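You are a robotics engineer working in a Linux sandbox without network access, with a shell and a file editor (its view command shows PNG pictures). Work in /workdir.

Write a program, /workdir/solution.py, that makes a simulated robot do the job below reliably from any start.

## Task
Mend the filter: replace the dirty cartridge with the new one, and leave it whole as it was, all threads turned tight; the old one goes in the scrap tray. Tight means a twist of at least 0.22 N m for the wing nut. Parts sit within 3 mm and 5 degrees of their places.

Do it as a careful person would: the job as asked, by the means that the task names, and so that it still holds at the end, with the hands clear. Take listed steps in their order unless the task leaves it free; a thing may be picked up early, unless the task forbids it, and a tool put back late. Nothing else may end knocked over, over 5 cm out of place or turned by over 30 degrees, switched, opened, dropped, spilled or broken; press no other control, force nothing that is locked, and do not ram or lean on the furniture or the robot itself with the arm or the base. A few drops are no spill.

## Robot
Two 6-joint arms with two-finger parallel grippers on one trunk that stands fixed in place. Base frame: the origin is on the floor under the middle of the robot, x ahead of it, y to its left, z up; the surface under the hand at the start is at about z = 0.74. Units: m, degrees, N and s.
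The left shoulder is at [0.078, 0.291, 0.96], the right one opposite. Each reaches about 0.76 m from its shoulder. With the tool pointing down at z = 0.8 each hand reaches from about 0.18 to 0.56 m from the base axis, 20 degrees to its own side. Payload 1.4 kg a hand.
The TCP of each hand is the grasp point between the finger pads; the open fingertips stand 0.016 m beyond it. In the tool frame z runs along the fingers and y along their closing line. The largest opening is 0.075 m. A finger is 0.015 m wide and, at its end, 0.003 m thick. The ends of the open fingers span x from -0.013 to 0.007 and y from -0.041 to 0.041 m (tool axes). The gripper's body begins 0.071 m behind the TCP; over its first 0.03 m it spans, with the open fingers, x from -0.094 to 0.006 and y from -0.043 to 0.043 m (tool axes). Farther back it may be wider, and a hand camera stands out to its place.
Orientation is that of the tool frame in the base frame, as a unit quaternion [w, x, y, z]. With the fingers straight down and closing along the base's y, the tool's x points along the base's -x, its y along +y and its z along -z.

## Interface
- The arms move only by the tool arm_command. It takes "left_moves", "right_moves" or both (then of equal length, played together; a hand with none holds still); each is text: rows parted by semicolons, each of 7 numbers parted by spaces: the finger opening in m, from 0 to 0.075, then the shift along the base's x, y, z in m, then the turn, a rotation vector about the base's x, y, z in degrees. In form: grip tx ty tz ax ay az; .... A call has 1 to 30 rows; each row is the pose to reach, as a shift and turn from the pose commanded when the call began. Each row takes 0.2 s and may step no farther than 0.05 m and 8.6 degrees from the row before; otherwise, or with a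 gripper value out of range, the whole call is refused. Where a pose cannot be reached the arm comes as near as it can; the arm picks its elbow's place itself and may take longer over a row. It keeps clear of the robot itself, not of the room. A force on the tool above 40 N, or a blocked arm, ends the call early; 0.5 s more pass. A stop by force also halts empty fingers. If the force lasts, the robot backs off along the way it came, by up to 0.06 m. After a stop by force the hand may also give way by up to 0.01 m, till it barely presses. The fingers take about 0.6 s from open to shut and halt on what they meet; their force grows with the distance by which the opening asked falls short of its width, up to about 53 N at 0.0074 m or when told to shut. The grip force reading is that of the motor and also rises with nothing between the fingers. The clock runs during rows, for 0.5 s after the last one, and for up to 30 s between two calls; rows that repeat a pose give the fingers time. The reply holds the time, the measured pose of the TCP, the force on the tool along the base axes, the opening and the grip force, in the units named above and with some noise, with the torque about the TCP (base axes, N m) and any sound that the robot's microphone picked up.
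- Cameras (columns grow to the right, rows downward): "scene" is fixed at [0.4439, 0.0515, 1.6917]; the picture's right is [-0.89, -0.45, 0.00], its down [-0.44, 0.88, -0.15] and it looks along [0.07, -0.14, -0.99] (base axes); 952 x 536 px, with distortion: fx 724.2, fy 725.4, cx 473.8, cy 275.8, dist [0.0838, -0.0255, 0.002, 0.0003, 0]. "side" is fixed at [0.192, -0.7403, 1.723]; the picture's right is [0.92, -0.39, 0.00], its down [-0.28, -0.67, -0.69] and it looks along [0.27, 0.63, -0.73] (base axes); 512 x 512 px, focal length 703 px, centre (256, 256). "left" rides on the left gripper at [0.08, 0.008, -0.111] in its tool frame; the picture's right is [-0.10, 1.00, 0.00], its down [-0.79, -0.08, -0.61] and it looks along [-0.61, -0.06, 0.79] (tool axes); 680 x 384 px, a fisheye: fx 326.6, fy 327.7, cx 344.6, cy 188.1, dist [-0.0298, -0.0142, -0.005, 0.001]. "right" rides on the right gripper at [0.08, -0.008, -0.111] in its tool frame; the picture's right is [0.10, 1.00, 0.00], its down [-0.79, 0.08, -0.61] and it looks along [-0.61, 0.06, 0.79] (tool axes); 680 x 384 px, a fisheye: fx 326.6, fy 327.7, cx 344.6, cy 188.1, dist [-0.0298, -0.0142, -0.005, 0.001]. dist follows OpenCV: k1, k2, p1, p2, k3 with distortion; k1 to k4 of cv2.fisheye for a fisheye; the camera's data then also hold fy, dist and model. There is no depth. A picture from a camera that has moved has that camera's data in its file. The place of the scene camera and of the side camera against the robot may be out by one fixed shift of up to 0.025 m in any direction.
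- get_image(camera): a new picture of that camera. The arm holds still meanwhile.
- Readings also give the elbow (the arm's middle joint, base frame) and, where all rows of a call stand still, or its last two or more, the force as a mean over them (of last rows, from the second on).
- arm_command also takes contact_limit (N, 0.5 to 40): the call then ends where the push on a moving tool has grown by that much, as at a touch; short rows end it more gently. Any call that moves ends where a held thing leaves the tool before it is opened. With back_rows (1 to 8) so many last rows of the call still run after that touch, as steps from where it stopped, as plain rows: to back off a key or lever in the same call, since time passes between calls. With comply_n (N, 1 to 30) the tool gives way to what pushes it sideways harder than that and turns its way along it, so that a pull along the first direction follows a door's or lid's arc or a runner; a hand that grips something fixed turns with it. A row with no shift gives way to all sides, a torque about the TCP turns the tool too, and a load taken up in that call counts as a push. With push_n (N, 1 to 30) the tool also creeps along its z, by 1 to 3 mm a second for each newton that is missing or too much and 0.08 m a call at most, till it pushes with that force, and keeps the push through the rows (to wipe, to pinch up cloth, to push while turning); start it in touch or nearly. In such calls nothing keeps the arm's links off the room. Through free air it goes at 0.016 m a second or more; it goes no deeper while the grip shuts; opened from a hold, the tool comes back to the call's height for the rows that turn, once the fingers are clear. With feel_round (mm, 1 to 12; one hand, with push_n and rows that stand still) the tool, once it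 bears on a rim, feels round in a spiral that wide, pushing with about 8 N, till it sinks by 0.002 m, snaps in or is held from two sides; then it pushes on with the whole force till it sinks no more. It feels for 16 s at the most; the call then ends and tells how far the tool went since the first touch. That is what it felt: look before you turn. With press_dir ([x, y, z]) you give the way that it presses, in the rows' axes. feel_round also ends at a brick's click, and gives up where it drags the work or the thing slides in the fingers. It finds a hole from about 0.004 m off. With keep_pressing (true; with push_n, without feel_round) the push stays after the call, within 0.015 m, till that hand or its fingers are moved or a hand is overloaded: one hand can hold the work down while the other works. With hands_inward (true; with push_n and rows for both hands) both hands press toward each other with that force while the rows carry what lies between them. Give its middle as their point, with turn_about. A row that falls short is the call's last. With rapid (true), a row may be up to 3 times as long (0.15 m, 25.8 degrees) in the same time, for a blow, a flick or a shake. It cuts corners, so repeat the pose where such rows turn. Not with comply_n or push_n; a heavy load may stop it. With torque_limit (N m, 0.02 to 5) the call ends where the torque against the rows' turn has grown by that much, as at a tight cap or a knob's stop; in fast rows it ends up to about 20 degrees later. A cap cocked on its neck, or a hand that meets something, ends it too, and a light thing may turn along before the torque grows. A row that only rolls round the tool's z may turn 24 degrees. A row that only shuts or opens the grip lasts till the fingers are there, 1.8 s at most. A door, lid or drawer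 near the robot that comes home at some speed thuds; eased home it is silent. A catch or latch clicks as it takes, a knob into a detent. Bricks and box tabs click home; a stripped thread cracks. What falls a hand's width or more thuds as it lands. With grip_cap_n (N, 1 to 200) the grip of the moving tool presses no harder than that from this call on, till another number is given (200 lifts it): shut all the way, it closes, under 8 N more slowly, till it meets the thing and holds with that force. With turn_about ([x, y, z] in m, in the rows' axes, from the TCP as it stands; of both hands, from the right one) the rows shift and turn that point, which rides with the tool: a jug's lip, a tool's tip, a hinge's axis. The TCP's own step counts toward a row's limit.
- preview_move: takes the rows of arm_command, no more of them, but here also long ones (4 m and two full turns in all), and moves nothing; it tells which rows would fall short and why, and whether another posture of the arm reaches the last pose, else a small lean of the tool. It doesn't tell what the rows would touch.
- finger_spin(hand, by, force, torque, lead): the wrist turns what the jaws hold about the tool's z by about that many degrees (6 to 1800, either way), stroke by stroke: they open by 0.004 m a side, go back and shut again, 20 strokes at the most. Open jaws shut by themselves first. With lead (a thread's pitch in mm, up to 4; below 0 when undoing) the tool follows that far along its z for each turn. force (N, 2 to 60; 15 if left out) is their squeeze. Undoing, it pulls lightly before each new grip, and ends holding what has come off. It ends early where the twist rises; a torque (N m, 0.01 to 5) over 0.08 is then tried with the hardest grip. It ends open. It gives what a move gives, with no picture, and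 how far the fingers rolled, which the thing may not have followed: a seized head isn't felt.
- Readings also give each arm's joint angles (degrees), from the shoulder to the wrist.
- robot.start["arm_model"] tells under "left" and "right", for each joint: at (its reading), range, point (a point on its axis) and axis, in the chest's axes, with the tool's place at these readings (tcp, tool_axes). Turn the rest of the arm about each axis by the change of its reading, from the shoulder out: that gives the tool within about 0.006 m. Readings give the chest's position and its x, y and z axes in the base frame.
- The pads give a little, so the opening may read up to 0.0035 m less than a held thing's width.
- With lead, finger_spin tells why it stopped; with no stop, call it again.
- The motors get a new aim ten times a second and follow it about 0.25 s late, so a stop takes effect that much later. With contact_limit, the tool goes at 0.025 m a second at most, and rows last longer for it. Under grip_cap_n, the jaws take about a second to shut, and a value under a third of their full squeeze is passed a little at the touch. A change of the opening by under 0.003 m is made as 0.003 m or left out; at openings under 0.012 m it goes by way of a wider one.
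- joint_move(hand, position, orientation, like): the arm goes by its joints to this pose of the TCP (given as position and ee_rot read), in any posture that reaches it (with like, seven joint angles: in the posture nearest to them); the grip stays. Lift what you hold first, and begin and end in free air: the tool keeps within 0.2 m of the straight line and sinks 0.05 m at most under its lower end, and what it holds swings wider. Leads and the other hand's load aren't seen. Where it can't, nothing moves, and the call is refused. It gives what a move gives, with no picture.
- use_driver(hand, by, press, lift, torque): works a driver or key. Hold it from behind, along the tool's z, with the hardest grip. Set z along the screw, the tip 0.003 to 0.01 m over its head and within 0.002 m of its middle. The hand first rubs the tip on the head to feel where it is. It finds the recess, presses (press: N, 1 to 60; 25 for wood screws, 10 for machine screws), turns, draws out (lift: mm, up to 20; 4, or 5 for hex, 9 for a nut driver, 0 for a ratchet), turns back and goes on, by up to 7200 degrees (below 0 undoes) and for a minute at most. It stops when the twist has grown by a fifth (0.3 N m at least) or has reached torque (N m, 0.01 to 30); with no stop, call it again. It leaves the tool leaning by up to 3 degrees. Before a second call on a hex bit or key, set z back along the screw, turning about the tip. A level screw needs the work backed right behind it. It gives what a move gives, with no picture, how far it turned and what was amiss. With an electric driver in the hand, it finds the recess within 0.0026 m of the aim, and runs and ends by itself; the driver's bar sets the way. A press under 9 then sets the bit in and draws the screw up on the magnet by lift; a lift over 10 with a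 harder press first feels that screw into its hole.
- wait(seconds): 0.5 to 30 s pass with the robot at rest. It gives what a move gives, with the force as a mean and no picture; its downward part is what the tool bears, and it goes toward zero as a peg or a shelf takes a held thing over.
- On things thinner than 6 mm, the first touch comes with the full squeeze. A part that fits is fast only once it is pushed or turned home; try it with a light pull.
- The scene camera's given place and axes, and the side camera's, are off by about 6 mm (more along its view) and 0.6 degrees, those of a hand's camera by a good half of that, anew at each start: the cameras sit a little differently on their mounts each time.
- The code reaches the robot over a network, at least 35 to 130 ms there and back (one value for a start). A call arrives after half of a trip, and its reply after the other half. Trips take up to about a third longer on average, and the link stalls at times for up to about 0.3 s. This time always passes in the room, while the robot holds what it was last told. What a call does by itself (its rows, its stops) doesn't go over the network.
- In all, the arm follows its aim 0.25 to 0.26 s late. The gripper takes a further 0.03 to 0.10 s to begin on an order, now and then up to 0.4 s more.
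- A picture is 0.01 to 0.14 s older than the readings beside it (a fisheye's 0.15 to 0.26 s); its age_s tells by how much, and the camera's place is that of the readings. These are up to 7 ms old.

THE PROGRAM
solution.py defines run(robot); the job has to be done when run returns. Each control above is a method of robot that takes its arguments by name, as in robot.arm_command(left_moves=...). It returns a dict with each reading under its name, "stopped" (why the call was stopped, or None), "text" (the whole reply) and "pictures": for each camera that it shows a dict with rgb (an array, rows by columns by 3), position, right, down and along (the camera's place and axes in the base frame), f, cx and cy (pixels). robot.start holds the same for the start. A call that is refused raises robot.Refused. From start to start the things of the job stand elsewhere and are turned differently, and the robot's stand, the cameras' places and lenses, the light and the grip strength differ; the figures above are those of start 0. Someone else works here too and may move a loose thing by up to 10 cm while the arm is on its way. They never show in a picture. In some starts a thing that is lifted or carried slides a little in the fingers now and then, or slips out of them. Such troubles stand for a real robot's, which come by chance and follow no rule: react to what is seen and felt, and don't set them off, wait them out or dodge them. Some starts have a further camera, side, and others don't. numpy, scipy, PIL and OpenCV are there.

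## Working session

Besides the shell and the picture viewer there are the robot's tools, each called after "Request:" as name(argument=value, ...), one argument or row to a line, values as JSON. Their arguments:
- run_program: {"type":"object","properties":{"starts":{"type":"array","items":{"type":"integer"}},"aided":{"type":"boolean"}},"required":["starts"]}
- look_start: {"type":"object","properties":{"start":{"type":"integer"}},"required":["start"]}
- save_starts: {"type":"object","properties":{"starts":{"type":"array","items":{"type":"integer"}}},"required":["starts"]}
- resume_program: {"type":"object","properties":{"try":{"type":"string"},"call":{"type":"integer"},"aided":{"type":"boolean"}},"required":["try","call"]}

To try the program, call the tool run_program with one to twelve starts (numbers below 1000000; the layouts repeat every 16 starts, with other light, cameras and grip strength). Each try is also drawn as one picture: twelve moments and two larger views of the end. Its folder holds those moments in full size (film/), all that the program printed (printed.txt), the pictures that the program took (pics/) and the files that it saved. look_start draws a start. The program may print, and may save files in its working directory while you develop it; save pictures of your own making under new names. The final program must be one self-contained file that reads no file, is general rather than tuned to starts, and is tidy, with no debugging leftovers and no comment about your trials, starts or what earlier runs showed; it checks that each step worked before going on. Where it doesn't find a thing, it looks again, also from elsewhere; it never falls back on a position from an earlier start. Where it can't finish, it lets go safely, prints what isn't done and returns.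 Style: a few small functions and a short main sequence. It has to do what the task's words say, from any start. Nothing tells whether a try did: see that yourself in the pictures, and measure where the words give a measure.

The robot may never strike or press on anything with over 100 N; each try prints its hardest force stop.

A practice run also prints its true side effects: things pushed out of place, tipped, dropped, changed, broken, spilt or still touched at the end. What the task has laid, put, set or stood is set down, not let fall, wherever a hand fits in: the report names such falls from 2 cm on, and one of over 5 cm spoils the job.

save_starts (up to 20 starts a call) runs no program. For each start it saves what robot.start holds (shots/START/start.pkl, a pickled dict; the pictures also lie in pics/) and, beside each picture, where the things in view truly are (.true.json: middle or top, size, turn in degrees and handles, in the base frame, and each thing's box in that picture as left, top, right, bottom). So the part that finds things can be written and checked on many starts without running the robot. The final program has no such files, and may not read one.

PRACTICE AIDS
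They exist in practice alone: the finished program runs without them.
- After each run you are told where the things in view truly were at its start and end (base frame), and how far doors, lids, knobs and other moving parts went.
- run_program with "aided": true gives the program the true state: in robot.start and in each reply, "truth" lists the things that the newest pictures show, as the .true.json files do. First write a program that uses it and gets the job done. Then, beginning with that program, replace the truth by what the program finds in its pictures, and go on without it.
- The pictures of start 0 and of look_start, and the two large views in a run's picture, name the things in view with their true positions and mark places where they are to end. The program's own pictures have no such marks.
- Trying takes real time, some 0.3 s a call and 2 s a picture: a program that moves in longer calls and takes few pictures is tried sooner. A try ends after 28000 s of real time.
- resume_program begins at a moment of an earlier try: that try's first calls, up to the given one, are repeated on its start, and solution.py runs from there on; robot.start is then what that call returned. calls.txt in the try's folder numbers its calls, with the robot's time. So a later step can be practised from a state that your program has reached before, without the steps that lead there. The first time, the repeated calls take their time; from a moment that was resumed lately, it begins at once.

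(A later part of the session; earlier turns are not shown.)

```bash
cd /workdir/dev; cat job.py
```

```text
# ---------------------------------------------------------------- parts

STUD_TIP = 0.126
CLEAR = 0.142
SWING = 70
FRONT, BACK = -0.24, 0.15


class Part:
    """A part, and where it was last seen. Sizes are given in mm.

    size: its width between the fingers, its thickness and its height
    holds: how far above its foot it is gripped, standing and lying
    levels: the height of its foot when it is fitted, and where the stud begins to guide it
    least: the share of its outline that a picture has to show
    """

    def __init__(self, name, solids, size, holds, levels, least, pitch=28, reversible=False):
        self.name, self.solids, self.least, self.pitch, self.reversible = name, solids, least, pitch, reversible
        self.width, self.thickness, self.height = MM * np.array(size)
        self.hold, self.waist, self.seat, self.entry = MM * np.array(holds + levels)
        self.winged = self.thickness < self.width
        self.at, self.in_hand, self.placed, self.tries = upright((0, 0, self.seat)), None, False, 0
        self.table, self.home = None, None

    def middle(self):
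        return apply(self.at, (0, 0, self.height / 2))

    def resting(self, place, yaw, tip=0):
        """Its pose with its middle over a place: upright, or tipped by 90 or 180 degrees."""
        rise = (self.thickness - self.height) / 2 if tip % 180 else 0
        return upright(np.add(place, (0, 0, rise)), yaw) @ tipped(self.height / 2, tip)


def standing(at):
    return at[2, 2] > 0.85


def lying(at):
    return abs(at[2, 2]) <= 0.85


def on_stud(at):
    return np.linalg.norm(at[:2, 3]) < 0.012 and at[2, 3] > 0.02 and standing(at)


def on_plate(place):
    return abs(place[0]) < 0.06 and abs(place[1]) < 0.095


class Table:
    """The parts, each with the place near which it is kept, and the clutter that an overview has shown."""

    def __init__(self, homes):
        self.parts, self.clutter, self.tray = list(homes), None, None
        for part, home in homes.items():
            part.table, part.home = self, np.array([*home, 0])

    def room(self, points, part):
        """How far each point keeps from the filter, the other parts and the table's back."""
        posts = [(0, 0, 0.012, STUD_TIP), (0, 0, 0.045, 0.03), (0, 0.05, 0.012, 0.034), (0, -0.05, 0.012, 0.034)]
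        posts += [(*other.middle()[:2], other.width * (0.75 if lying(other.at) else 0.5),
                   other.middle()[2] + other.height / 2) for other in self.parts if other is not part]
        gaps = [np.maximum(np.linalg.norm(points[:, :2] - (x, y), axis=1) - radius, points[:, 2] - top)
                for x, y, radius, top in posts
                if not (part.in_hand is None and on_stud(part.at) and np.hypot(x, y) < 0.06)]
        return np.min(gaps + [BACK - points[:, 0]], axis=0)

    def bare_places(self, part):
        """Places where the part can stand free, the nearest to its home first."""
        grid = itertools.product(np.arange(FRONT + part.width / 2, BACK, 0.025), np.arange(-0.35, 0.35, 0.025), [0])
        places = np.array([part.home] + sorted(grid, key=lambda place: np.linalg.norm(place - part.home)))
        room = np.minimum(self.room(places, part) - 0.015, self.clutter.query(places[:, :2])[0])
        return places[room > part.width / 2 + 0.02]


# ---------------------------------------------------------------- moving about

def choose(hand, part, groups, hold=np.eye(4), lift=0.04):
    """A pose from the first group that has one with room for the hand, holding it so, and within its reach.

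    Earlier and roomier poses come first; after each failed try it is another one.
    """
    shape = apply(hold, gripper(min(part.width + 0.02, OPEN)))

    def cramped(at):
        points = apply(at, shape)
        low = points[(points[:, 2] < 0.035) & (np.linalg.norm(points - (at @ hold)[:3, 3], axis=1) > 0.055), :2]
        room = part.table.room(points, part).min() if points[:, 2].min() > -0.003 else -1
        cluttered = room < 0.008 or (part.table.clutter.query(low)[0] < 0.008).any()
        return sum([cluttered, room < 0.008, room < 0, room < -0.005])

    for poses in groups:
        ranked = sorted((cramped(at), i) for i, at in enumerate(poses))
        good = (poses[i] for rank, i in ranked
                if rank < 4 and hand.reaches(poses[i] @ hold) and hand.reaches(raised(poses[i] @ hold, lift)))
        if good := list(itertools.islice(good, 1 + part.tries % 4)):
            return good[-1]
    raise Trouble(f"the {hand.side} hand has no room for the {part.name}")


def travel(hand, target, below=0.02):
    """Go over everything to the target, with this much hanging below the grasp point."""
    stops = [raised(m, max(CLEAR + below - m[2, 3], 0)) for m in (hand.where(), target)]
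    way = gap(*stops)
    if np.linalg.norm(way[:2]) < 0.02 and np.linalg.norm(way[3:5]) < 0.5:
        stops = []
    elif np.linalg.norm(way[3:]) > 1.8:
        halfway = stops[0][:3, 3] + way[:3] / 2
        stops.insert(1, upright(halfway, hand.heading(halfway)) @ grasp(0, 25))
    for stop in stops + [target]:
        if np.linalg.norm(gap(hand.where(), stop)) > 0.004 and (why := hand.move(stop)):
            raise Trouble(why)


def park(hand):
    side = 1 if hand.side == "left" else -1
    travel(hand, hand.frame(hand.error) @ upright((0.32, side * 0.37, TABLE_Z), side * 10) @ grasp(0.27, 10))


def stand_off(hand, place, height=0.19, turn=0.0, least=15):
    """Go to where the hand's camera has a clear view of a place."""
    def tool(pitch):
        x, _, z = (grasp(height, pitch) @ hand.seat)[:3, 3]
        back = x + (z - place[2]) * np.tan(np.radians(pitch + 22))
        return upright((*place[:2], 0), hand.heading(place) + turn) @ pose((-back, 0, 0)) @ grasp(height, pitch)

    pitches = [pitch for pitch in range(least, 47, 3) if hand.reaches(tool(pitch))]
    if not pitches:
        raise Trouble(f"the {hand.side} hand gets no view of {np.round(place, 2)}")
    travel(hand, tool(pitches[0]))


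def tour(hand, place, height):
    """Stand off from a place on several sides, then from every stretch of the table."""
    grid = sorted(itertools.product((-0.17, 0.02), (-0.2, 0, 0.2), [0]), key=lambda p: np.linalg.norm(p - place))
    turns = (0, 55, -55)
    for place, turn in [(place, turn) for turn in turns] + [(p, turn) for turn in turns for p in grid]:
        with contextlib.suppress(Trouble):
            stand_off(hand, place, height, turn)
            yield np.array(place)


# ---------------------------------------------------------------- finding

def find_plate(view):
    """The filter's frame: the nearest blue patch of its plate's size within reach."""
    plates = [upright((*middle, TABLE_Z), yaw)
              for middle, long, short, yaw in view.patches("blue", TABLE_Z + 0.005, (0.45, 0), 0.5)
              if abs(long - 0.17) < 0.015 and abs(short - 0.103) < 0.012 and np.linalg.norm(middle) < 0.68]
    return min(plates, key=lambda plate: plate[0, 3], default=None)


def spot_tray(view):
    """The middle of the scrap tray's floor, if the whole tray is in the picture."""
    for middle, long, short, _ in view.patches("orange", 0.02, (-0.1, 0), 0.45):
        if 0.135 < long < 0.21 and 0.105 < short < 0.17 and middle[0] < BACK:
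            return np.array([*middle, 0.004])


def leeway(at):
    """How far a part may truly be from this guess at its pose."""
    if on_stud(at):
        return spread((0.001, 2), (0.003, 1), (0.02, 2), (0.3, 1))
    if on_plate(at[:2, 3]):
        return spread((0.005, 3), (0.15, 2), (0.3, 1))
    if lying(at):
        return spread((0.002, 1), (0.008, 2), (0.3, 1), (0.06, 1), (0.15, 1))
    return spread((0.008, 2), (0.0005, 1), (0.005, 2), (0.3, 1))


def guesses(view, part, near, half):
    """Lists of poses that the part may have near a place: on the stud, and at rest on each patch of its colour."""
    yaws = range(0, 180, 20) if part.winged else [0]
    if np.abs(near[:2]).max() < half:
        yield [upright((0, 0, z), yaw) for z in np.arange(part.seat, part.entry + 0.004, 0.004) for yaw in yaws]
    eye = view.pose[:3, 3]
    shifts = [(*d, 0) for d in itertools.product(np.array([-1, 0, 1]) * part.thickness / 6, repeat=2)]
    for middle, long, short, _ in view.patches(part.solids[0][1], part.height / 2, near, half):
        if 0.6 * part.width < long < 1.5 * part.width + 2 * part.height and short < 2 * part.width \
                and middle[0] < BACK + 0.02:
            if part.solids[0][1] == "steel" and not on_plate(middle) and part.table.clutter.query(middle)[0] < 0.008:
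                continue
            ray = (np.array([*middle, part.height / 2]) - eye) / (part.height / 2 - eye[2])
            for tip in (0, 90) if part.reversible else (0, 90, 180):
                half_height = (part.thickness if tip == 90 else part.height) / 2
                yield [part.resting(eye + ray * (ground + half_height - eye[2]) - (0, 0, half_height) + shift, yaw, tip)
                       for ground in ((0.006, 0.022) if on_plate(middle) else (0,)) for shift in shifts
                       for yaw in (range(0, 180 if part.reversible else 360, 20) if tip == 90 else yaws)]


def spot(view, part, near, half):
    """The part's pose in this picture, near a place; None if it is not there."""
    found, share = match(view, part.solids, [part.at], leeway)
    if share < part.least + 0.1:
        rivals = [match(view, part.solids, poses, leeway) for poses in guesses(view, part, near, half)]
        found, share = max([(found, share + 0.08)] + rivals, key=lambda result: result[1])
    return found if share > part.least else None


def locate(hand, part):
    for place in tour(hand, part.middle(), 0.19 + 0.02 * (part.tries % 3)):
        if (found := spot(hand.look(), part, place, 0.16)) is not None:
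            part.at = found
            return
    raise Trouble(f"the {part.name} is not to be seen")


def find_tray(hand, table):
    """Look for the tray from beside it, where a held part does not hide it."""
    beside = np.zeros(3) if table.tray is None else table.tray - (0, np.copysign(0.18, table.tray[1]), 0)
    for _ in tour(hand, beside, 0.22):
        if (tray := spot_tray(hand.look())) is not None:
            table.tray = tray
            return tray
    raise Trouble("the scrap tray is not to be seen")


def overviews(robot, hands):
    """Pictures of the table with both arms out of the way: from the fixed cameras, then from the hands."""
    for hand in hands:
        park(hand)
    for camera in ("scene", "scene", "side"):
        if camera in robot.start["pictures"]:
            yield View(robot.get_image(camera=camera)["pictures"][camera])
    for hand in hands:
        for place in ((0.5, 0.1, 0), (0.5, -0.1, 0)):
            stand_off(hand, apply(hand.frame(hand.error), place) * [1, 1, 0], 0.27)
            yield View(robot.get_image(camera=hand.side)["pictures"][hand.side])
        park(hand)


def survey(robot, hands, table):
    """Find the filter, and note what else is on the table."""
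    for view in overviews(robot, hands):
        if (site := find_plate(view)) is not None:
            break
    else:
        raise Trouble("the filter is not to be seen")
    for hand in hands:
        hand.site = site
    view.pose = inv(site) @ view.pose
    busy, points = view.from_above("busy", 0, (-0.1, 0), 0.45)
    table.clutter = KDTree(points[ndimage.binary_opening(busy, iterations=2), :2])
    table.tray = spot_tray(view)


def calibrate(hand, landmarks):
    """Learn the hand's errors from several views of the filter."""
    least = 15 if hand.side == "left" else 27
    views = [(0.21, 0, 0), (0.17, 0, 9), (0.18, -35, 3), (0.18, 35, 3), (0.16, 0, 9)]
    for attempt in range(3):
        for i, (height, turn, more) in enumerate(views):
            stand_off(hand, (0, 0, 0.03), height + 0.015 * attempt, turn, least + more)
            view = hand.look(landmarks, first=i == 0)
        if view.support > 0.3:
            return
        hand.forget()
    raise Trouble(f"the {hand.side} hand's camera does not make out the filter")


# ---------------------------------------------------------------- handling

def holding(hand, part):
    return abs(hand.reading("opening") - part.width) < 0.004


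def held(hand, part):
    return hand.where() @ part.in_hand


def check_hold(hand, part):
    """See how the part lies in the fingers now."""
    if not holding(hand, part):
        raise Trouble(f"the {part.name} is not in the fingers")
    view, tool, solids = hand.look(), hand.where(), placed(part.in_hand, part.solids)
    cov = np.diag(np.square([0.0012, 0.0007, 0.002, 0.02, 0.08, 0.03]))
    slid = [raised(tool, dz) @ pose((dx, 0, 0), (0, tilt, 0))
            for dz in (-0.012, -0.009, -0.006, -0.003, 0, 0.003) for dx in (-0.002, 0, 0.002) for tilt in (-0.2, 0, 0.2)]
    found, share = match(view, solids, [tool], lambda _: cov)
    found, share = max((found, share + 0.05), match(view, solids, slid, lambda _: cov), key=lambda result: result[1])
    if share > 0.7 * part.least:
        part.in_hand = inv(tool) @ found @ part.in_hand


def grips(hand, part):
    """Groups of tool poses that would hold the part where it is, the handiest first.

    A fallen part is taken aslant, so that a quarter turn of the wrist brings it nearer to upright.
    """
    depth = np.clip(0.025 - 0.72 * part.thickness, 0.003, 0.0125)
    if lying(part.at):
        axis, waist = part.at[:3, 2], apply(part.at, (0, 0, part.waist))
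        along = np.degrees(np.arctan2(axis[1], axis[0]))
        groups = [[upright(waist, along + flip) @ pose(turn=(roll, 0, 0)) @ grasp(0, pitch, depth)
                   for roll in (0, 0.25, -0.25) for pitch in pitches for flip in (0, 180)]
                  for pitches in ((50, -40), (12, 28, 44))]
        return [[tool for tool in groups[0] if part.reversible or tool[:3, 2] @ axis < 0],
                groups[1]][::-1 if part.tries % 2 == 0 and part.tries else 1]
    place = part.middle() - (0, 0, part.height / 2)
    yaws = hand.heading(place) + np.array([0, 30, -30, 60, -60, 90, -90])
    if part.winged:
        yaws = sorted(yaw_of(part.at) + np.array([0, 180]), key=lambda yaw: -np.cos(np.radians(yaw - yaws[0])))
    holds = ([grasp(part.hold, part.pitch + more) for more in (0, 8, 16, -10)] if standing(part.at)
             else [grasp(part.waist, 50, depth)])
    return [[upright(place, yaw) @ hold for yaw in yaws for hold in holds]]


def grip(hand, part):
    """Close the fingers on the part, after a last look from just above it."""
    lift, middle = CLEAR + 0.01 - part.at[2, 3] if on_stud(part.at) else 0.04, part.middle()
    tool = choose(hand, part, grips(hand, part), lift=lift)
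    hand.set_grip(min(part.width + 0.024, OPEN))
    top = STUD_TIP if on_stud(part.at) else middle[2] + part.height / 2
    travel(hand, raised(tool, top + 0.032 - tool[2, 3]))
    if (found := spot(hand.look(), part, middle, 0.14)) is not None:
        change, part.at = gap(part.at, found), found
    if found is None or np.linalg.norm(part.middle() - middle) > 0.006 or np.linalg.norm(change[3:5]) > 0.4:
        raise Trouble(f"the {part.name} is no longer where it was")
    turn = change[5] if part.winged or lying(found) else 0
    tool = pose(part.middle(), (0, 0, turn)) @ pose(-middle) @ tool
    hand.lower(tool)
    if gap(tool, hand.where())[2] > 0.004:
        raise Trouble(f"the fingers do not get down beside the {part.name}")
    take(hand, part)
    hand.set_grip(0, grip_cap_n=40)
    if not holding(hand, part):
        raise Trouble(f"the fingers missed the {part.name}")


def take(hand, part):
    """Note the part's pose in the hand, with its y axis along the fingers' closing line."""
    tool = hand.where()
    if part.reversible and tool[:3, 2] @ part.at[:3, 2] > 0:
        part.at = part.at @ tipped(part.height / 2, 180)
    x = np.cross(tool[:3, 1], part.at[:3, 2])
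    x /= np.linalg.norm(x)
    part.in_hand = inv(tool) @ pose(part.at[:3, 3], np.c_[x, np.cross(part.at[:3, 2], x), part.at[:3, 2]])
    part.placed = False


def pick(hand, part):
    (unscrew if part.winged and on_stud(part.at) else grip)(hand, part)
    hand.lift(CLEAR - held(hand, part)[2, 3] if on_stud(part.at) else 0.016)
    check_hold(hand, part)


def let_go(hand, part):
    hand.send([hand.joints] * 2)
    part.at, part.in_hand = held(hand, part), None
    hand.set_grip(min(part.width + 0.02, OPEN))
    hand.lift(part.height - part.hold + 0.02)


def set_down(hand, part, places=None):
    """Set the part down: upright if the grip allows it, else lying with its top no longer turned away."""
    places = part.table.bare_places(part) if places is None else places
    groups = [[part.resting(place, hand.heading(place) + turn + (180 if tip > 0 else 0), tip)
               for place in places for turn in (0, 45, -45, 90, -90) for tip in tips] for tips in ([0], [-90, 90])]
    rest = choose(hand, part, groups, inv(part.in_hand))
    travel(hand, raised(rest, 0.035) @ inv(part.in_hand), max(part.hold, part.height / 2 + 0.02))
    check_hold(hand, part)
    hand.lower(raised(rest, -0.006) @ inv(part.in_hand), 0.008)
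    let_go(hand, part)


def put_on_stud(hand, part):
    """Lower the part over the stud; where it catches, lift it a little, look and try beside."""
    yaw = hand.heading((0, 0)) + (50 if part.winged else 0)
    home = part.seat + (0.010 if part.winged else 0.003)

    def tool(z, miss=(0, 0)):
        return upright((*miss, z), yaw) @ inv(part.in_hand)

    travel(hand, tool(CLEAR + 0.005), part.hold)
    check_hold(hand, part)
    if part.entry < 0.1:
        hand.lower(tool(part.entry + 0.02))
        check_hold(hand, part)
    for miss in 0.0013 * np.array([(0, 0), (0, 0), (1, 0), (0, 1), (-1, 0), (0, -1)]):
        hand.lower(tool(part.seat - 0.005, miss), part.entry - part.seat + 0.006)
        check_hold(hand, part)
        level = held(hand, part)[2, 3]
        if level < max(home, min(part.entry - 0.02, part.seat + 0.009)):
            if part.winged:
                yaw -= 110
                hand.move(tool(level - 0.003), angle=8, torque_limit=0.15)
            return let_go(hand, part)
        hand.settle(tool(max(level, part.entry) + 0.01))
        check_hold(hand, part)
    raise Trouble(f"the {part.name} does not go onto the stud")


def release(hand, part):
    """Empty the hand: set down what it still holds, or note where that fell."""
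    if part.in_hand is not None:
        hand.set_grip(0)
        if holding(hand, part):
            hand.lift(CLEAR - held(hand, part)[2, 3])
            set_down(hand, part)
        else:
            part.at, part.in_hand = upright(held(hand, part)[:3, 3] * [1, 1, 0]), None
    if hand.grip == 0:
        hand.set_grip(min(part.width + 0.02, OPEN))


# ---------------------------------------------------------------- the wing nut

def see_nut(hand, nut):
    """Find the nut's height and yaw on the stud."""
    view = hand.look(BASE + placed(pose((0, 0, 0.03)), COVER))
    poses = [upright((0, 0, nut.at[2, 3] + dz), yaw) for dz in (-0.002, 0, 0.002) for yaw in range(0, 180, 10)]
    found, share = match(view, NUT, poses, lambda _: spread((0.0005, 2), (0.003, 1), (0.01, 2), (0.2, 1)))
    if share < 0.2:
        raise Trouble("the wing nut is not to be seen on the stud")
    nut.at = upright((0, 0, found[2, 3]), yaw_of(found))


def stroke(hand, nut, way, lead=0, **options):
    """Grip the nut as far back as the wrist goes and turn it: way 1 undoes it, -1 does it up.

    The fingers take the wings' tips where those lie within the wrist's swing, and else the hub.
    Returns whether they hold the tips, and why the turn stopped early.
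    """
    heading = hand.heading((0, 0))

    def plan():
        slack = (way * (yaw_of(nut.at) - heading) + SWING) % 180
        return heading - way * (SWING - slack % 90 + (lead if slack < 90 else 0)), slack < 90

    def tool(yaw, tips):
        return upright(nut.at[:3, 3], yaw) @ grasp(0.0175 if tips else 0.020, nut.pitch)

    hand.set_grip(0.06)
    travel(hand, raised(tool(*plan()), 0.002))
    if plan()[1] or lead:
        see_nut(hand, nut)
    start, tips = plan()
    hand.settle(tool(start, tips))
    hand.set_grip(0, grip_cap_n=200 if lead else 40)
    if abs(hand.reading("opening") - (nut.width if tips else 0.017)) > 0.005:
        hand.set_grip(0.06)
        see_nut(hand, nut)
        return False, "missed"
    why = hand.move(tool(start + way * 30 if lead and tips else heading + way * SWING, tips), **options)
    turned = yaw_of(hand.where()) - start
    nut.at = upright(nut.at[:3, 3], yaw_of(nut.at) + (turned if tips else way * max(way * turned - 24, 0)))
    return tips, why


def unscrew(hand, nut):
    """Undo the nut till it is seen to follow a light pull."""
    for i in range(60):
        tips, why = stroke(hand, nut, 1, lead=6 if i < 2 else 0, angle=8)
        if tips and not why and nut.at[2, 3] > nut.seat + 0.006:
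            before = hand.where()
            take(hand, nut)
            hand.move(raised(before, 0.008))
            check_hold(hand, nut)
            if held(hand, nut)[2, 3] > nut.at[2, 3] + 0.003:
                return
            hand.move(before)
            nut.in_hand = None
    raise Trouble("the wing nut does not come off")


def screw_down(hand, nut):
    """Run the nut down to the cover, then turn it till the twist has been reached twice."""
    tight, lead = 0, 0
    for _ in range(70):
        near = nut.at[2, 3] < nut.seat + 0.0015
        _, why = stroke(hand, nut, -1, lead, angle=2 if lead else 4 if near else 8, torque_limit=0.35 if lead else 0.15)
        tight += bool(lead) and "torque" in why
        lead = 6 if near and "torque" in why or lead and tight else 0
        if tight == 2:
            hand.set_grip(0.06)
            see_nut(hand, nut)
            return nut.at[2, 3] < nut.seat + 0.0015
    raise Trouble("the wing nut does not come tight")


# ---------------------------------------------------------------- the job

def persist(hand, part, attempt):
    """Find the part and make the attempt, again and again till it tells that the work is done."""
    part.tries = 0
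    for _ in range(12):
        try:
            release(hand, part)
            locate(hand, part)
            if attempt():
                return
        except (Trouble, hand.robot.Refused) as trouble:
            print(f"Trying again: {trouble}.")
            part.tries += 1
    release(hand, part)
    raise Trouble(f"the {part.name} did not get to its place")


def bring(hand, part, put, there):
    """Pick the part up and put it, till it is seen to be there."""
    def attempt():
        if part.placed and there():
            return True
        pick(hand, part)
        put()
        part.placed = True

    part.placed = False
    persist(hand, part, attempt)


def remove(hand, part):
    bring(hand, part, lambda: set_down(hand, part), lambda: standing(part.at) and not on_stud(part.at))


def scrap(hand, part):
    bring(hand, part, lambda: set_down(hand, part, [find_tray(hand, part.table)]),
          lambda: np.linalg.norm(find_tray(hand, part.table) - part.middle()) < 0.055)


def install(hand, part):
    def put():
        aslant = part.in_hand[2, 2] > -np.cos(np.radians(part.pitch + 20)) or not standing(part.at)
        (set_down if aslant else put_on_stud)(hand, part)

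    top = part.seat + (0.010 if part.winged else 0.002)
    bring(hand, part, put, lambda: on_stud(part.at) and part.at[2, 3] < top)


def tighten(hand, nut):
    persist(hand, nut, lambda: (screw_down if on_stud(nut.at) else install)(hand, nut))


def plan(robot, left, right):
    nut = Part("wing nut", NUT, (38.8, 17, 20), (19, 17), (111, 126), least=0.3, pitch=22)
    cover = Part("cover", COVER, (64.4, 64.4, 81), (53, 45), (30, 66), least=0.35)
    spring = Part("spring", SPRING, (23, 23, 18), (20, 12), (74, 126), least=0.4, pitch=22)
    dirty = Part("dirty cartridge", DIRTY, (46, 46, 44), (30, 22), (30, 37), least=0.4, pitch=34, reversible=True)
    new = Part("new cartridge", CARTRIDGE, (46, 46, 44), (32, 22), (30, 37), least=0.27, reversible=True)
    table = Table({nut: (-0.115, 0.03), spring: (-0.1, -0.045), cover: (-0.19, -0.08),
                   new: (0, 0.18), dirty: (-0.1, -0.2)})
    new.at = upright(new.home)
    return [("find the filter", survey, robot, (left, right), table),
            ("sight the left hand", calibrate, left, BASE + placed(cover.at, COVER)),
            ("take off the wing nut", remove, left, nut),
            ("take off the cover", remove, left, cover),
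            ("take off the spring", remove, left, spring),
            ("clear the left hand", park, left),
            ("sight the right hand", calibrate, right, BASE),
            ("put the dirty cartridge in the scrap tray", scrap, right, dirty),
            ("clear the right hand", park, right),
            ("fit the new cartridge", install, left, new),
            ("fit the spring", install, left, spring),
            ("fit the cover", install, left, cover),
            ("fit the wing nut", install, left, nut),
            ("tighten the wing nut", tighten, left, nut)]


def run(robot):
    hands = Hand(robot, "left"), Hand(robot, "right")
    steps = plan(robot, *hands)
    for i, (_, step, *arguments) in enumerate(steps):
        try:
            step(*arguments)
        except (Trouble, robot.Refused) as trouble:
            print(f"Stopped: {trouble}. Not done: {'; '.join(task for task, *_ in steps[i:])}.")
            break
    for hand in hands:
        with contextlib.suppress(Trouble, robot.Refused):
            hand.set_grip(OPEN)
            park(hand)
```

```bash
cd /workdir/dev; cat dbg.py; cat off.py; cat e2.py; cat mont.py
```

```text
# ---- development harness (not part of the final program)
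import pickle, time, traceback, os, sys, builtins, zlib
np.set_printoptions(precision=1,suppress=True,linewidth=220)
DBG=dict(n=0,log=[],matches=[],resume=None,t0=time.time(),drops=[],short=[],part=None,way=0,go_on=False)
LOG=open('log.txt','w')
def print(*a,**k):
    builtins.print(*a,file=LOG,flush=True)
    if str(a[0]).startswith(('Trying','Stopped','DROP','Traceback')): DBG['short'].append(' '.join(map(str,a))[:70].replace('Trying again: ',''))
TRUE={'new cartridge':'new cartridge','spring':'filter spring','cover':'finned filter cover','wing nut':'wing nut','dirty cartridge':'dirty cartridge'}
def overlay(view,solids,z=2):
    o=cv2.resize(np.clip(view.rgb*1.25,0,255).astype(np.uint8),None,fx=z,fy=z,interpolation=cv2.INTER_CUBIC)
    for c,col,sg in solids:
        if not in_sight(c): continue
        _,uv,n=view.outline(c); d,ok=view.edges(col,sg,uv,n,2)
        for u,dd,k in zip(uv,d,ok):
            if abs(u).max()<2000: cv2.circle(o,tuple(np.round((u+.5)*z-.5).astype(int)),0,((0,255,0) if abs(dd)<0.8 else (255,255,0)) if k else (0,160,255),1)
    return o
def snap(view,solids=(),tag=''):
    cv2.imwrite(f"d{DBG['robot'].n:04d}_{tag}.jpg",overlay(view,placed(inv(view.pose),solids))[...,::-1],[1,85])
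def keep(view,tag,**kw):
    pic=dict(view.picture); pic['rgb']=cv2.imencode('.png',pic['rgb'])[1]
    DBG['log'].append(dict(tag=tag,pic=pic,pose=view.pose.copy(),n=DBG['robot'].n,truth=dict(DBG['robot'].truth),seen=dict(DBG['robot'].seen),**kw))
_vi=View.__init__
def _vinit(self,picture):
    _vi(self,picture); self.picture=picture; DBG['view']=self
View.__init__=_vinit
class Proxy:
    def __init__(s,robot,n=0): s.r=robot; s.start=robot.start; s.Refused=robot.Refused; s.n=n; s.truth={}; s.seen={}; s.take(robot.start)
    def take(s,r):
        for t in r.get('truth',[]) or []: s.truth[t['name']]=t; s.seen[t['name']]=s.n
    def __getattr__(s,name):
        def call(**kw):
            s.n+=1
            try: r=getattr(s.r,name)(**kw)
            except s.Refused as e: print('     #',s.n,name,'REFUSED',e); raise
            s.take(r)
            extra=[l for l in r['text'].split('\n') if not l.startswith(('left','right','chest','clock','taken','truth'))]
            if extra: print('     #',s.n,name,str(extra)[:170])
            return r
        return call
    def t(s,name):
        t=s.truth.get(TRUE.get(name,name))
        return t and ((np.array(t['centre'])-origin())*1000).round(0).tolist()+[t['yaw'],t['tilt']]
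def origin():
    t=DBG['robot'].truth.get('scrap')
    DBG.setdefault('origin',np.array(t['top'])+[-0.05,0.23,-0.004] if t else None)
    return DBG['origin'] if DBG['origin'] is not None else np.array([0.5,0.05,0.74])
def tell(h): return f"open {h.reading('opening')*1000:.1f} F{h.reading('wrist_force')} Tz {h.reading('torque')[2]:.2f}"
def NOTE(tag,part,at,extra='',pic=True):
    robot=DBG['robot']; view=DBG['view']; t=robot.truth.get(TRUE[part.name]); err=''
    if t:
        err=f"true {robot.t(part.name)}" + ('' if robot.seen[TRUE[part.name]]>=robot.n-1 else '(old)')
        if at is not None: err+=f" err {(apply(at,[0,0,part.height/2])+origin()-t['centre'])*1000}"
    where='None' if at is None else f"{at[:3,3]*1000} yaw {yaw_of(at):.0f} tilt {np.degrees(np.arccos(np.clip(at[2,2],-1,1))):.1f}"
    print(f'  [{robot.n}]',tag,part.name,where,'share',sorted(round(float(m[1]),2) for m in DBG['matches'])[::-1][:4],f'marks {getattr(view,"support",0):.2f}',err,extra)
    if pic:
        snap(view,BASE+(placed(at,part.solids) if at is not None else []),f'{tag}_{part.name.split()[0]}'); keep(view,tag,name=part.name,at=at,before=part.at.copy())
    DBG['matches']=[]
def wrap(name,after,before=None):
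    f=globals()[name]
    def g(*a,**k):
        b=before and before(*a,**k)
        r=f(*a,**k); after(r,b,*a,**k); return r
    globals()[name]=g
wrap('match',lambda r,b,*a: DBG['matches'].append(r))
wrap('spot',lambda r,b,view,part,*a: NOTE('spot',part,r))
wrap('check_hold',lambda r,b,hand,part: NOTE('hold',part,hand.where()@part.in_hand,f"moved {gap(b,part.in_hand)*[1000,1000,1000,57.3,57.3,57.3]} {tell(hand)}"),lambda hand,part: part.in_hand.copy())
_see=see_nut
def see_nut(hand,nut):
    DBG['n']+=1
    try: _see(hand,nut)
    finally: NOTE('nut',nut,nut.at,pic=DBG['n']%8==1 or DBG['matches'][-1][1]<0.3)
wrap('stroke',lambda r,b,hand,nut,way,lead=0,**k: (lead or r[1]) and print('     stroke',way,'lead',lead,r[0],r[1][:60],tell(hand)))
wrap('spot_tray',lambda r,b,*a: (print(f"  [{DBG['robot'].n}] tray",None if r is None else r*1000,DBG['robot'].t('scrap tray')),snap(DBG['view'],[],'tray'),keep(DBG['view'],'tray',at=r)))
wrap('let_go',lambda r,b,hand,part: print(f"  [{DBG['robot'].n}] let go {part.name} at",part.at[:3,3]*1000,f"tilt {np.degrees(np.arccos(np.clip(part.at[2,2],-1,1))):.1f}"))
def _ch(r,b,hand,part,groups,hold=np.eye(4),**k):
    m=r@hold; print(f"  [{DBG['robot'].n}] chose",[(g,i) for g,ps in enumerate(groups) for i,p in enumerate(ps) if p is r],"at",m[:3,3]*1000,f"yaw-heading {(yaw_of(m)-hand.heading(m[:3,3])+180)%360-180:.0f} pitch {np.degrees(np.arcsin(-m[2,0])):.0f} roll {np.degrees(np.arcsin(m[2,1])):.0f} room {part.table.room(apply(m,gripper(min(part.width+0.02,OPEN))),part).min()*1000:.0f}")
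wrap('choose',_ch)
def _cal(r,b,hand,l): print('  calibrated',np.degrees(hand.error[:6]),hand.error[6:9]*1000,np.degrees(hand.error[9:12]),hand.error[12:15]*1000,np.degrees(hand.error[15:]),round(DBG['view'].support,2)); snap(DBG['view'],l,'cal')
wrap('calibrate',_cal)
wrap('survey',lambda r,b,robot,hands,table,*a: keep(DBG['view'],'overview') or print('  site',hands[0].site[:3,3]*1000,round(yaw_of(hands[0].site),1),[(p.name,(table.bare_places(p)[0,:2]*1000).round().tolist()) for p in table.parts]))
# practice drops: DBG['drops'] = [(part name, path length after the pick), ...]
def _picked(r,b,hand,part): DBG['part']=part; DBG['way']=0
wrap('pick',_picked)
_send=Hand.send
def _dsend(self,path,**o):
    p=DBG['part']; d=next((d for d in DBG['drops'] if p is not None and d[0]==p.name and d[1]==DBG['step']),None)
    if d and p.in_hand is not None and self.grip==0:
        pts=[self.chain(q)[0][:3,3] for q in [self.aim]+list(path)]
        for k in range(len(path)):
            DBG['way']+=np.linalg.norm(pts[k+1]-pts[k])
            if DBG['way']>d[2] and len(path)>3:
                DBG['drops'].remove(d); start=self.chain(self.aim)[0]; path=list(path)[:k+3]
                rows=[gap(start,self.chain(q)[0])*[1,1,1,*np.degrees([1,1,1])] for q in path]
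                text=";".join(" ".join(f"{v:.5f}" for v in (0 if i<k else min(p.width+0.008,OPEN),*row)) for i,row in enumerate(rows))
                self.note(self.robot.arm_command(**{f"{self.side}_moves":text})); self.aim=self.joints
                print('DROP',p.name,(held(self,p)[:3,3]*1000).round()); DBG['way']=0
                return "the held thing left the tool"
    return _send(self,path,**o)
Hand.send=_dsend
_plan=plan; _run=run
def plan(robot,left,right):
    steps=_plan(robot,left,right)
    parts={a.name:a for s in steps for a in s if isinstance(a,Part)}; DBG['parts']=parts; DBG['hands']=left,right
    first=0; table=parts['cover'].table
    if DBG['resume']:
        first,robot.n,hs,ps,DBG['origin'],table.clutter,table.tray=pickle.load(open(DBG['resume'],'rb'))
        for h,d in zip((left,right),hs): h.__dict__.update(d)
        for k,d in ps.items():
            if isinstance(d,dict): parts[k].__dict__.update(d)
            else: parts[k].at,parts[k].in_hand,parts[k].home=d
    def save(i,name):
        pickle.dump((i,robot.n,[{k:v for k,v in h.__dict__.items() if k!='robot'} for h in (left,right)],{k:{a:v for a,v in p.__dict__.items() if a in ('at','in_hand')} for k,p in parts.items()},origin(),table.clutter,table.tray),open(name,'wb'))
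    DBG['save']=save
    def staged(i,task,step):
        def go(*a):
            print(f"STEP {i} {task} call {robot.n} t {time.time()-DBG['t0']:.0f}"); DBG['step']=i
            save(i,f'ck{i}.pkl')
            try: return step(*a)
            except Trouble as t:
                if not DBG['go_on'] or i not in (2,3,4,7): raise
                print('Stopped (going on)',t)
        return go
    return [(task,staged(i,task,step),*a) for i,(task,step,*a) in enumerate(steps)][first:DBG.get('last')]
_locate=locate
def locate(hand,part):
    if part.tries: DBG['save'](DBG['step'],f"ckc{DBG['robot'].n}.pkl")
    return _locate(hand,part)
def run(robot):
    DBG["robot"]=Proxy(robot)
    if DBG['resume']: DBG['robot'].start=pickle.load(open(os.path.dirname(DBG['resume'])+'/start.pkl','rb'))
    pickle.dump(DBG['robot'].start,open('start.pkl','wb'))
    DBG['rng']=np.random.default_rng(zlib.crc32(DBG['robot'].start['pictures']['scene']['rgb'].tobytes()))
    DBG.get('setup',lambda:0)()
    try: _run(DBG["robot"])
    except Exception: print(traceback.format_exc())
    finally: pickle.dump(DBG['log'],open('log.pkl','wb'))
    print('END',DBG['robot'].n,f"t {time.time()-DBG['t0']:.0f}")
    builtins.print(len(DBG['short']),'notes; last:',DBG['short'][-1:], 'END',DBG['robot'].n,f"t {time.time()-DBG['t0']:.0f}")
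# offline helpers
import pickle,sys,glob,os
exec(open('/workdir/dev/core.py').read()); exec(open('/workdir/dev/job.py').read())
np.set_printoptions(precision=1,suppress=True,linewidth=220)
exec('def overlay'+open('/workdir/dev/dbg.py').read().split('def overlay')[1].split('def snap')[0])
class Fake:
    def __init__(s,k=0): s.start=pickle.load(open(f'/workdir/shots/{k}/start.pkl','rb'))
def views_of(*runs,tag=None,name=None):
    for r in runs:
      for d in sorted(glob.glob(f'/workdir/runs/{r[:-1]}' if r[-1]=='/' else f'/workdir/runs/{r}*')):
        if not os.path.exists(d+'/log.pkl'): continue
        for e in pickle.load(open(d+'/log.pkl','rb')):
            if tag and e['tag']!=tag or name and e.get('name')!=name: continue
            pic=dict(e['pic'])
            if pic['rgb'].ndim<3: pic['rgb']=cv2.imdecode(pic['rgb'],1)
            v=View(pic); v.pose=e['pose']; v.e=e; v.run=os.path.basename(d); yield v
# full-search statistics: true and false shares.  usage: e2.py runs name
import os; os.environ['OMP_NUM_THREADS']=os.environ['OPENBLAS_NUM_THREADS']='1'
exec(open('/workdir/dev/off.py').read())
cv2.setNumThreads(1)
import time,collections,multiprocessing as mp
steps=plan(None,None,None); parts={a.name:a for s in steps for a in s if isinstance(a,Part)}
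TRUE={'new cartridge':'new cartridge','spring':'filter spring','cover':'finned filter cover','wing nut':'wing nut','dirty cartridge':'dirty cartridge'}
def job(run):
    out=[]
    for v in views_of(run+'/',tag='spot'):
        e=v.e
        if e['name']!=NAME and (e['n']%5 or e['at'] is None): continue
        if e['at'] is None and e['n']%3: continue
        p=parts[NAME]; t=e['truth'].get(TRUE[p.name])
        o=np.array(e['truth']['scrap']['top'])+[-0.05,0.23,-0.004]; c=np.array(t['centre'])-o if t else np.ones(3)
        ray=v.pose[:3,:3]@[0,-0.3,1]; near=v.pose[:3,3]-ray*v.pose[2,3]/ray[2]
        t0=time.time(); good=(0,None); bad=(0,None)
        for g in guesses(v,p,near,0.16):
            m,s=match(v,p.solids,g,leeway)
            tilt=np.degrees(np.arccos(np.clip(m[2,2],-1,1)))
            ok=np.linalg.norm(apply(m,(0,0,p.height/2))-c)<0.007 and (abs(tilt-t['tilt'])<20)
            if ok: good=max(good,(s,m),key=lambda r:r[0])
            else: bad=max(bad,(s,m),key=lambda r:r[0])
        out.append((v.run,e['n'],e['name']==NAME,good[0],bad[0],None if bad[1] is None else (apply(bad[1],(0,0,p.height/2))*1000).round().tolist()+[round(bad[1][2,2],1)],(c*1000).round().tolist(),time.time()-t0))
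    return out
NAME=sys.argv[2]
runs=[os.path.basename(d) for r in sys.argv[1].split(',') for d in sorted(glob.glob(f'/workdir/runs/{r}*'))]
with mp.Pool(os.cpu_count()) as P: R=sum(P.map(job,runs,1),[])
own=[r for r in R if r[2]]
print(NAME,'n',len(R),'true',np.percentile([100*r[3] for r in own],[0,5,10,50,100]),'false',np.percentile([100*r[4] for r in R],[50,90,97,100]),'time',np.mean([r[-1] for r in R]).round(1))
for r in sorted(R,key=lambda r:-r[4])[:7]: print('  false',r[:3],'%.2f %.2f'%r[3:5],r[5],r[6])
for r in sorted(own,key=lambda r:r[3]-r[4])[:10]: print('  weak',r[:3],'%.2f %.2f'%r[3:5],r[5],r[6])
import sys,cv2,numpy as np,os
# mont.py out ncols scale [crop x0,y0,x1,y1 | -] files...
out,nc,sc,crop=sys.argv[1],int(sys.argv[2]),float(sys.argv[3]),sys.argv[4]
ims=[]
for f in sys.argv[5:]:
    im=cv2.imread(f)
    if crop!='-':
        x0,y0,x1,y1=map(int,crop.split(',')); im=im[y0:y1,x0:x1]
    im=cv2.resize(im,None,fx=sc,fy=sc,interpolation=cv2.INTER_CUBIC if sc>1 else cv2.INTER_AREA)
    cv2.putText(im,os.path.basename(f)[:-4],(3,14),0,0.5,(0,255,255),1)
    ims.append(im)
h=max(i.shape[0] for i in ims); w=max(i.shape[1] for i in ims)
ims=[cv2.copyMakeBorder(i,0,h-i.shape[0],0,w-i.shape[1],0) for i in ims]
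while len(ims)%nc: ims.append(np.zeros_like(ims[0]))
cv2.imwrite(out,np.vstack([np.hstack(ims[k:k+nc]) for k in range(0,len(ims),nc)]))
```

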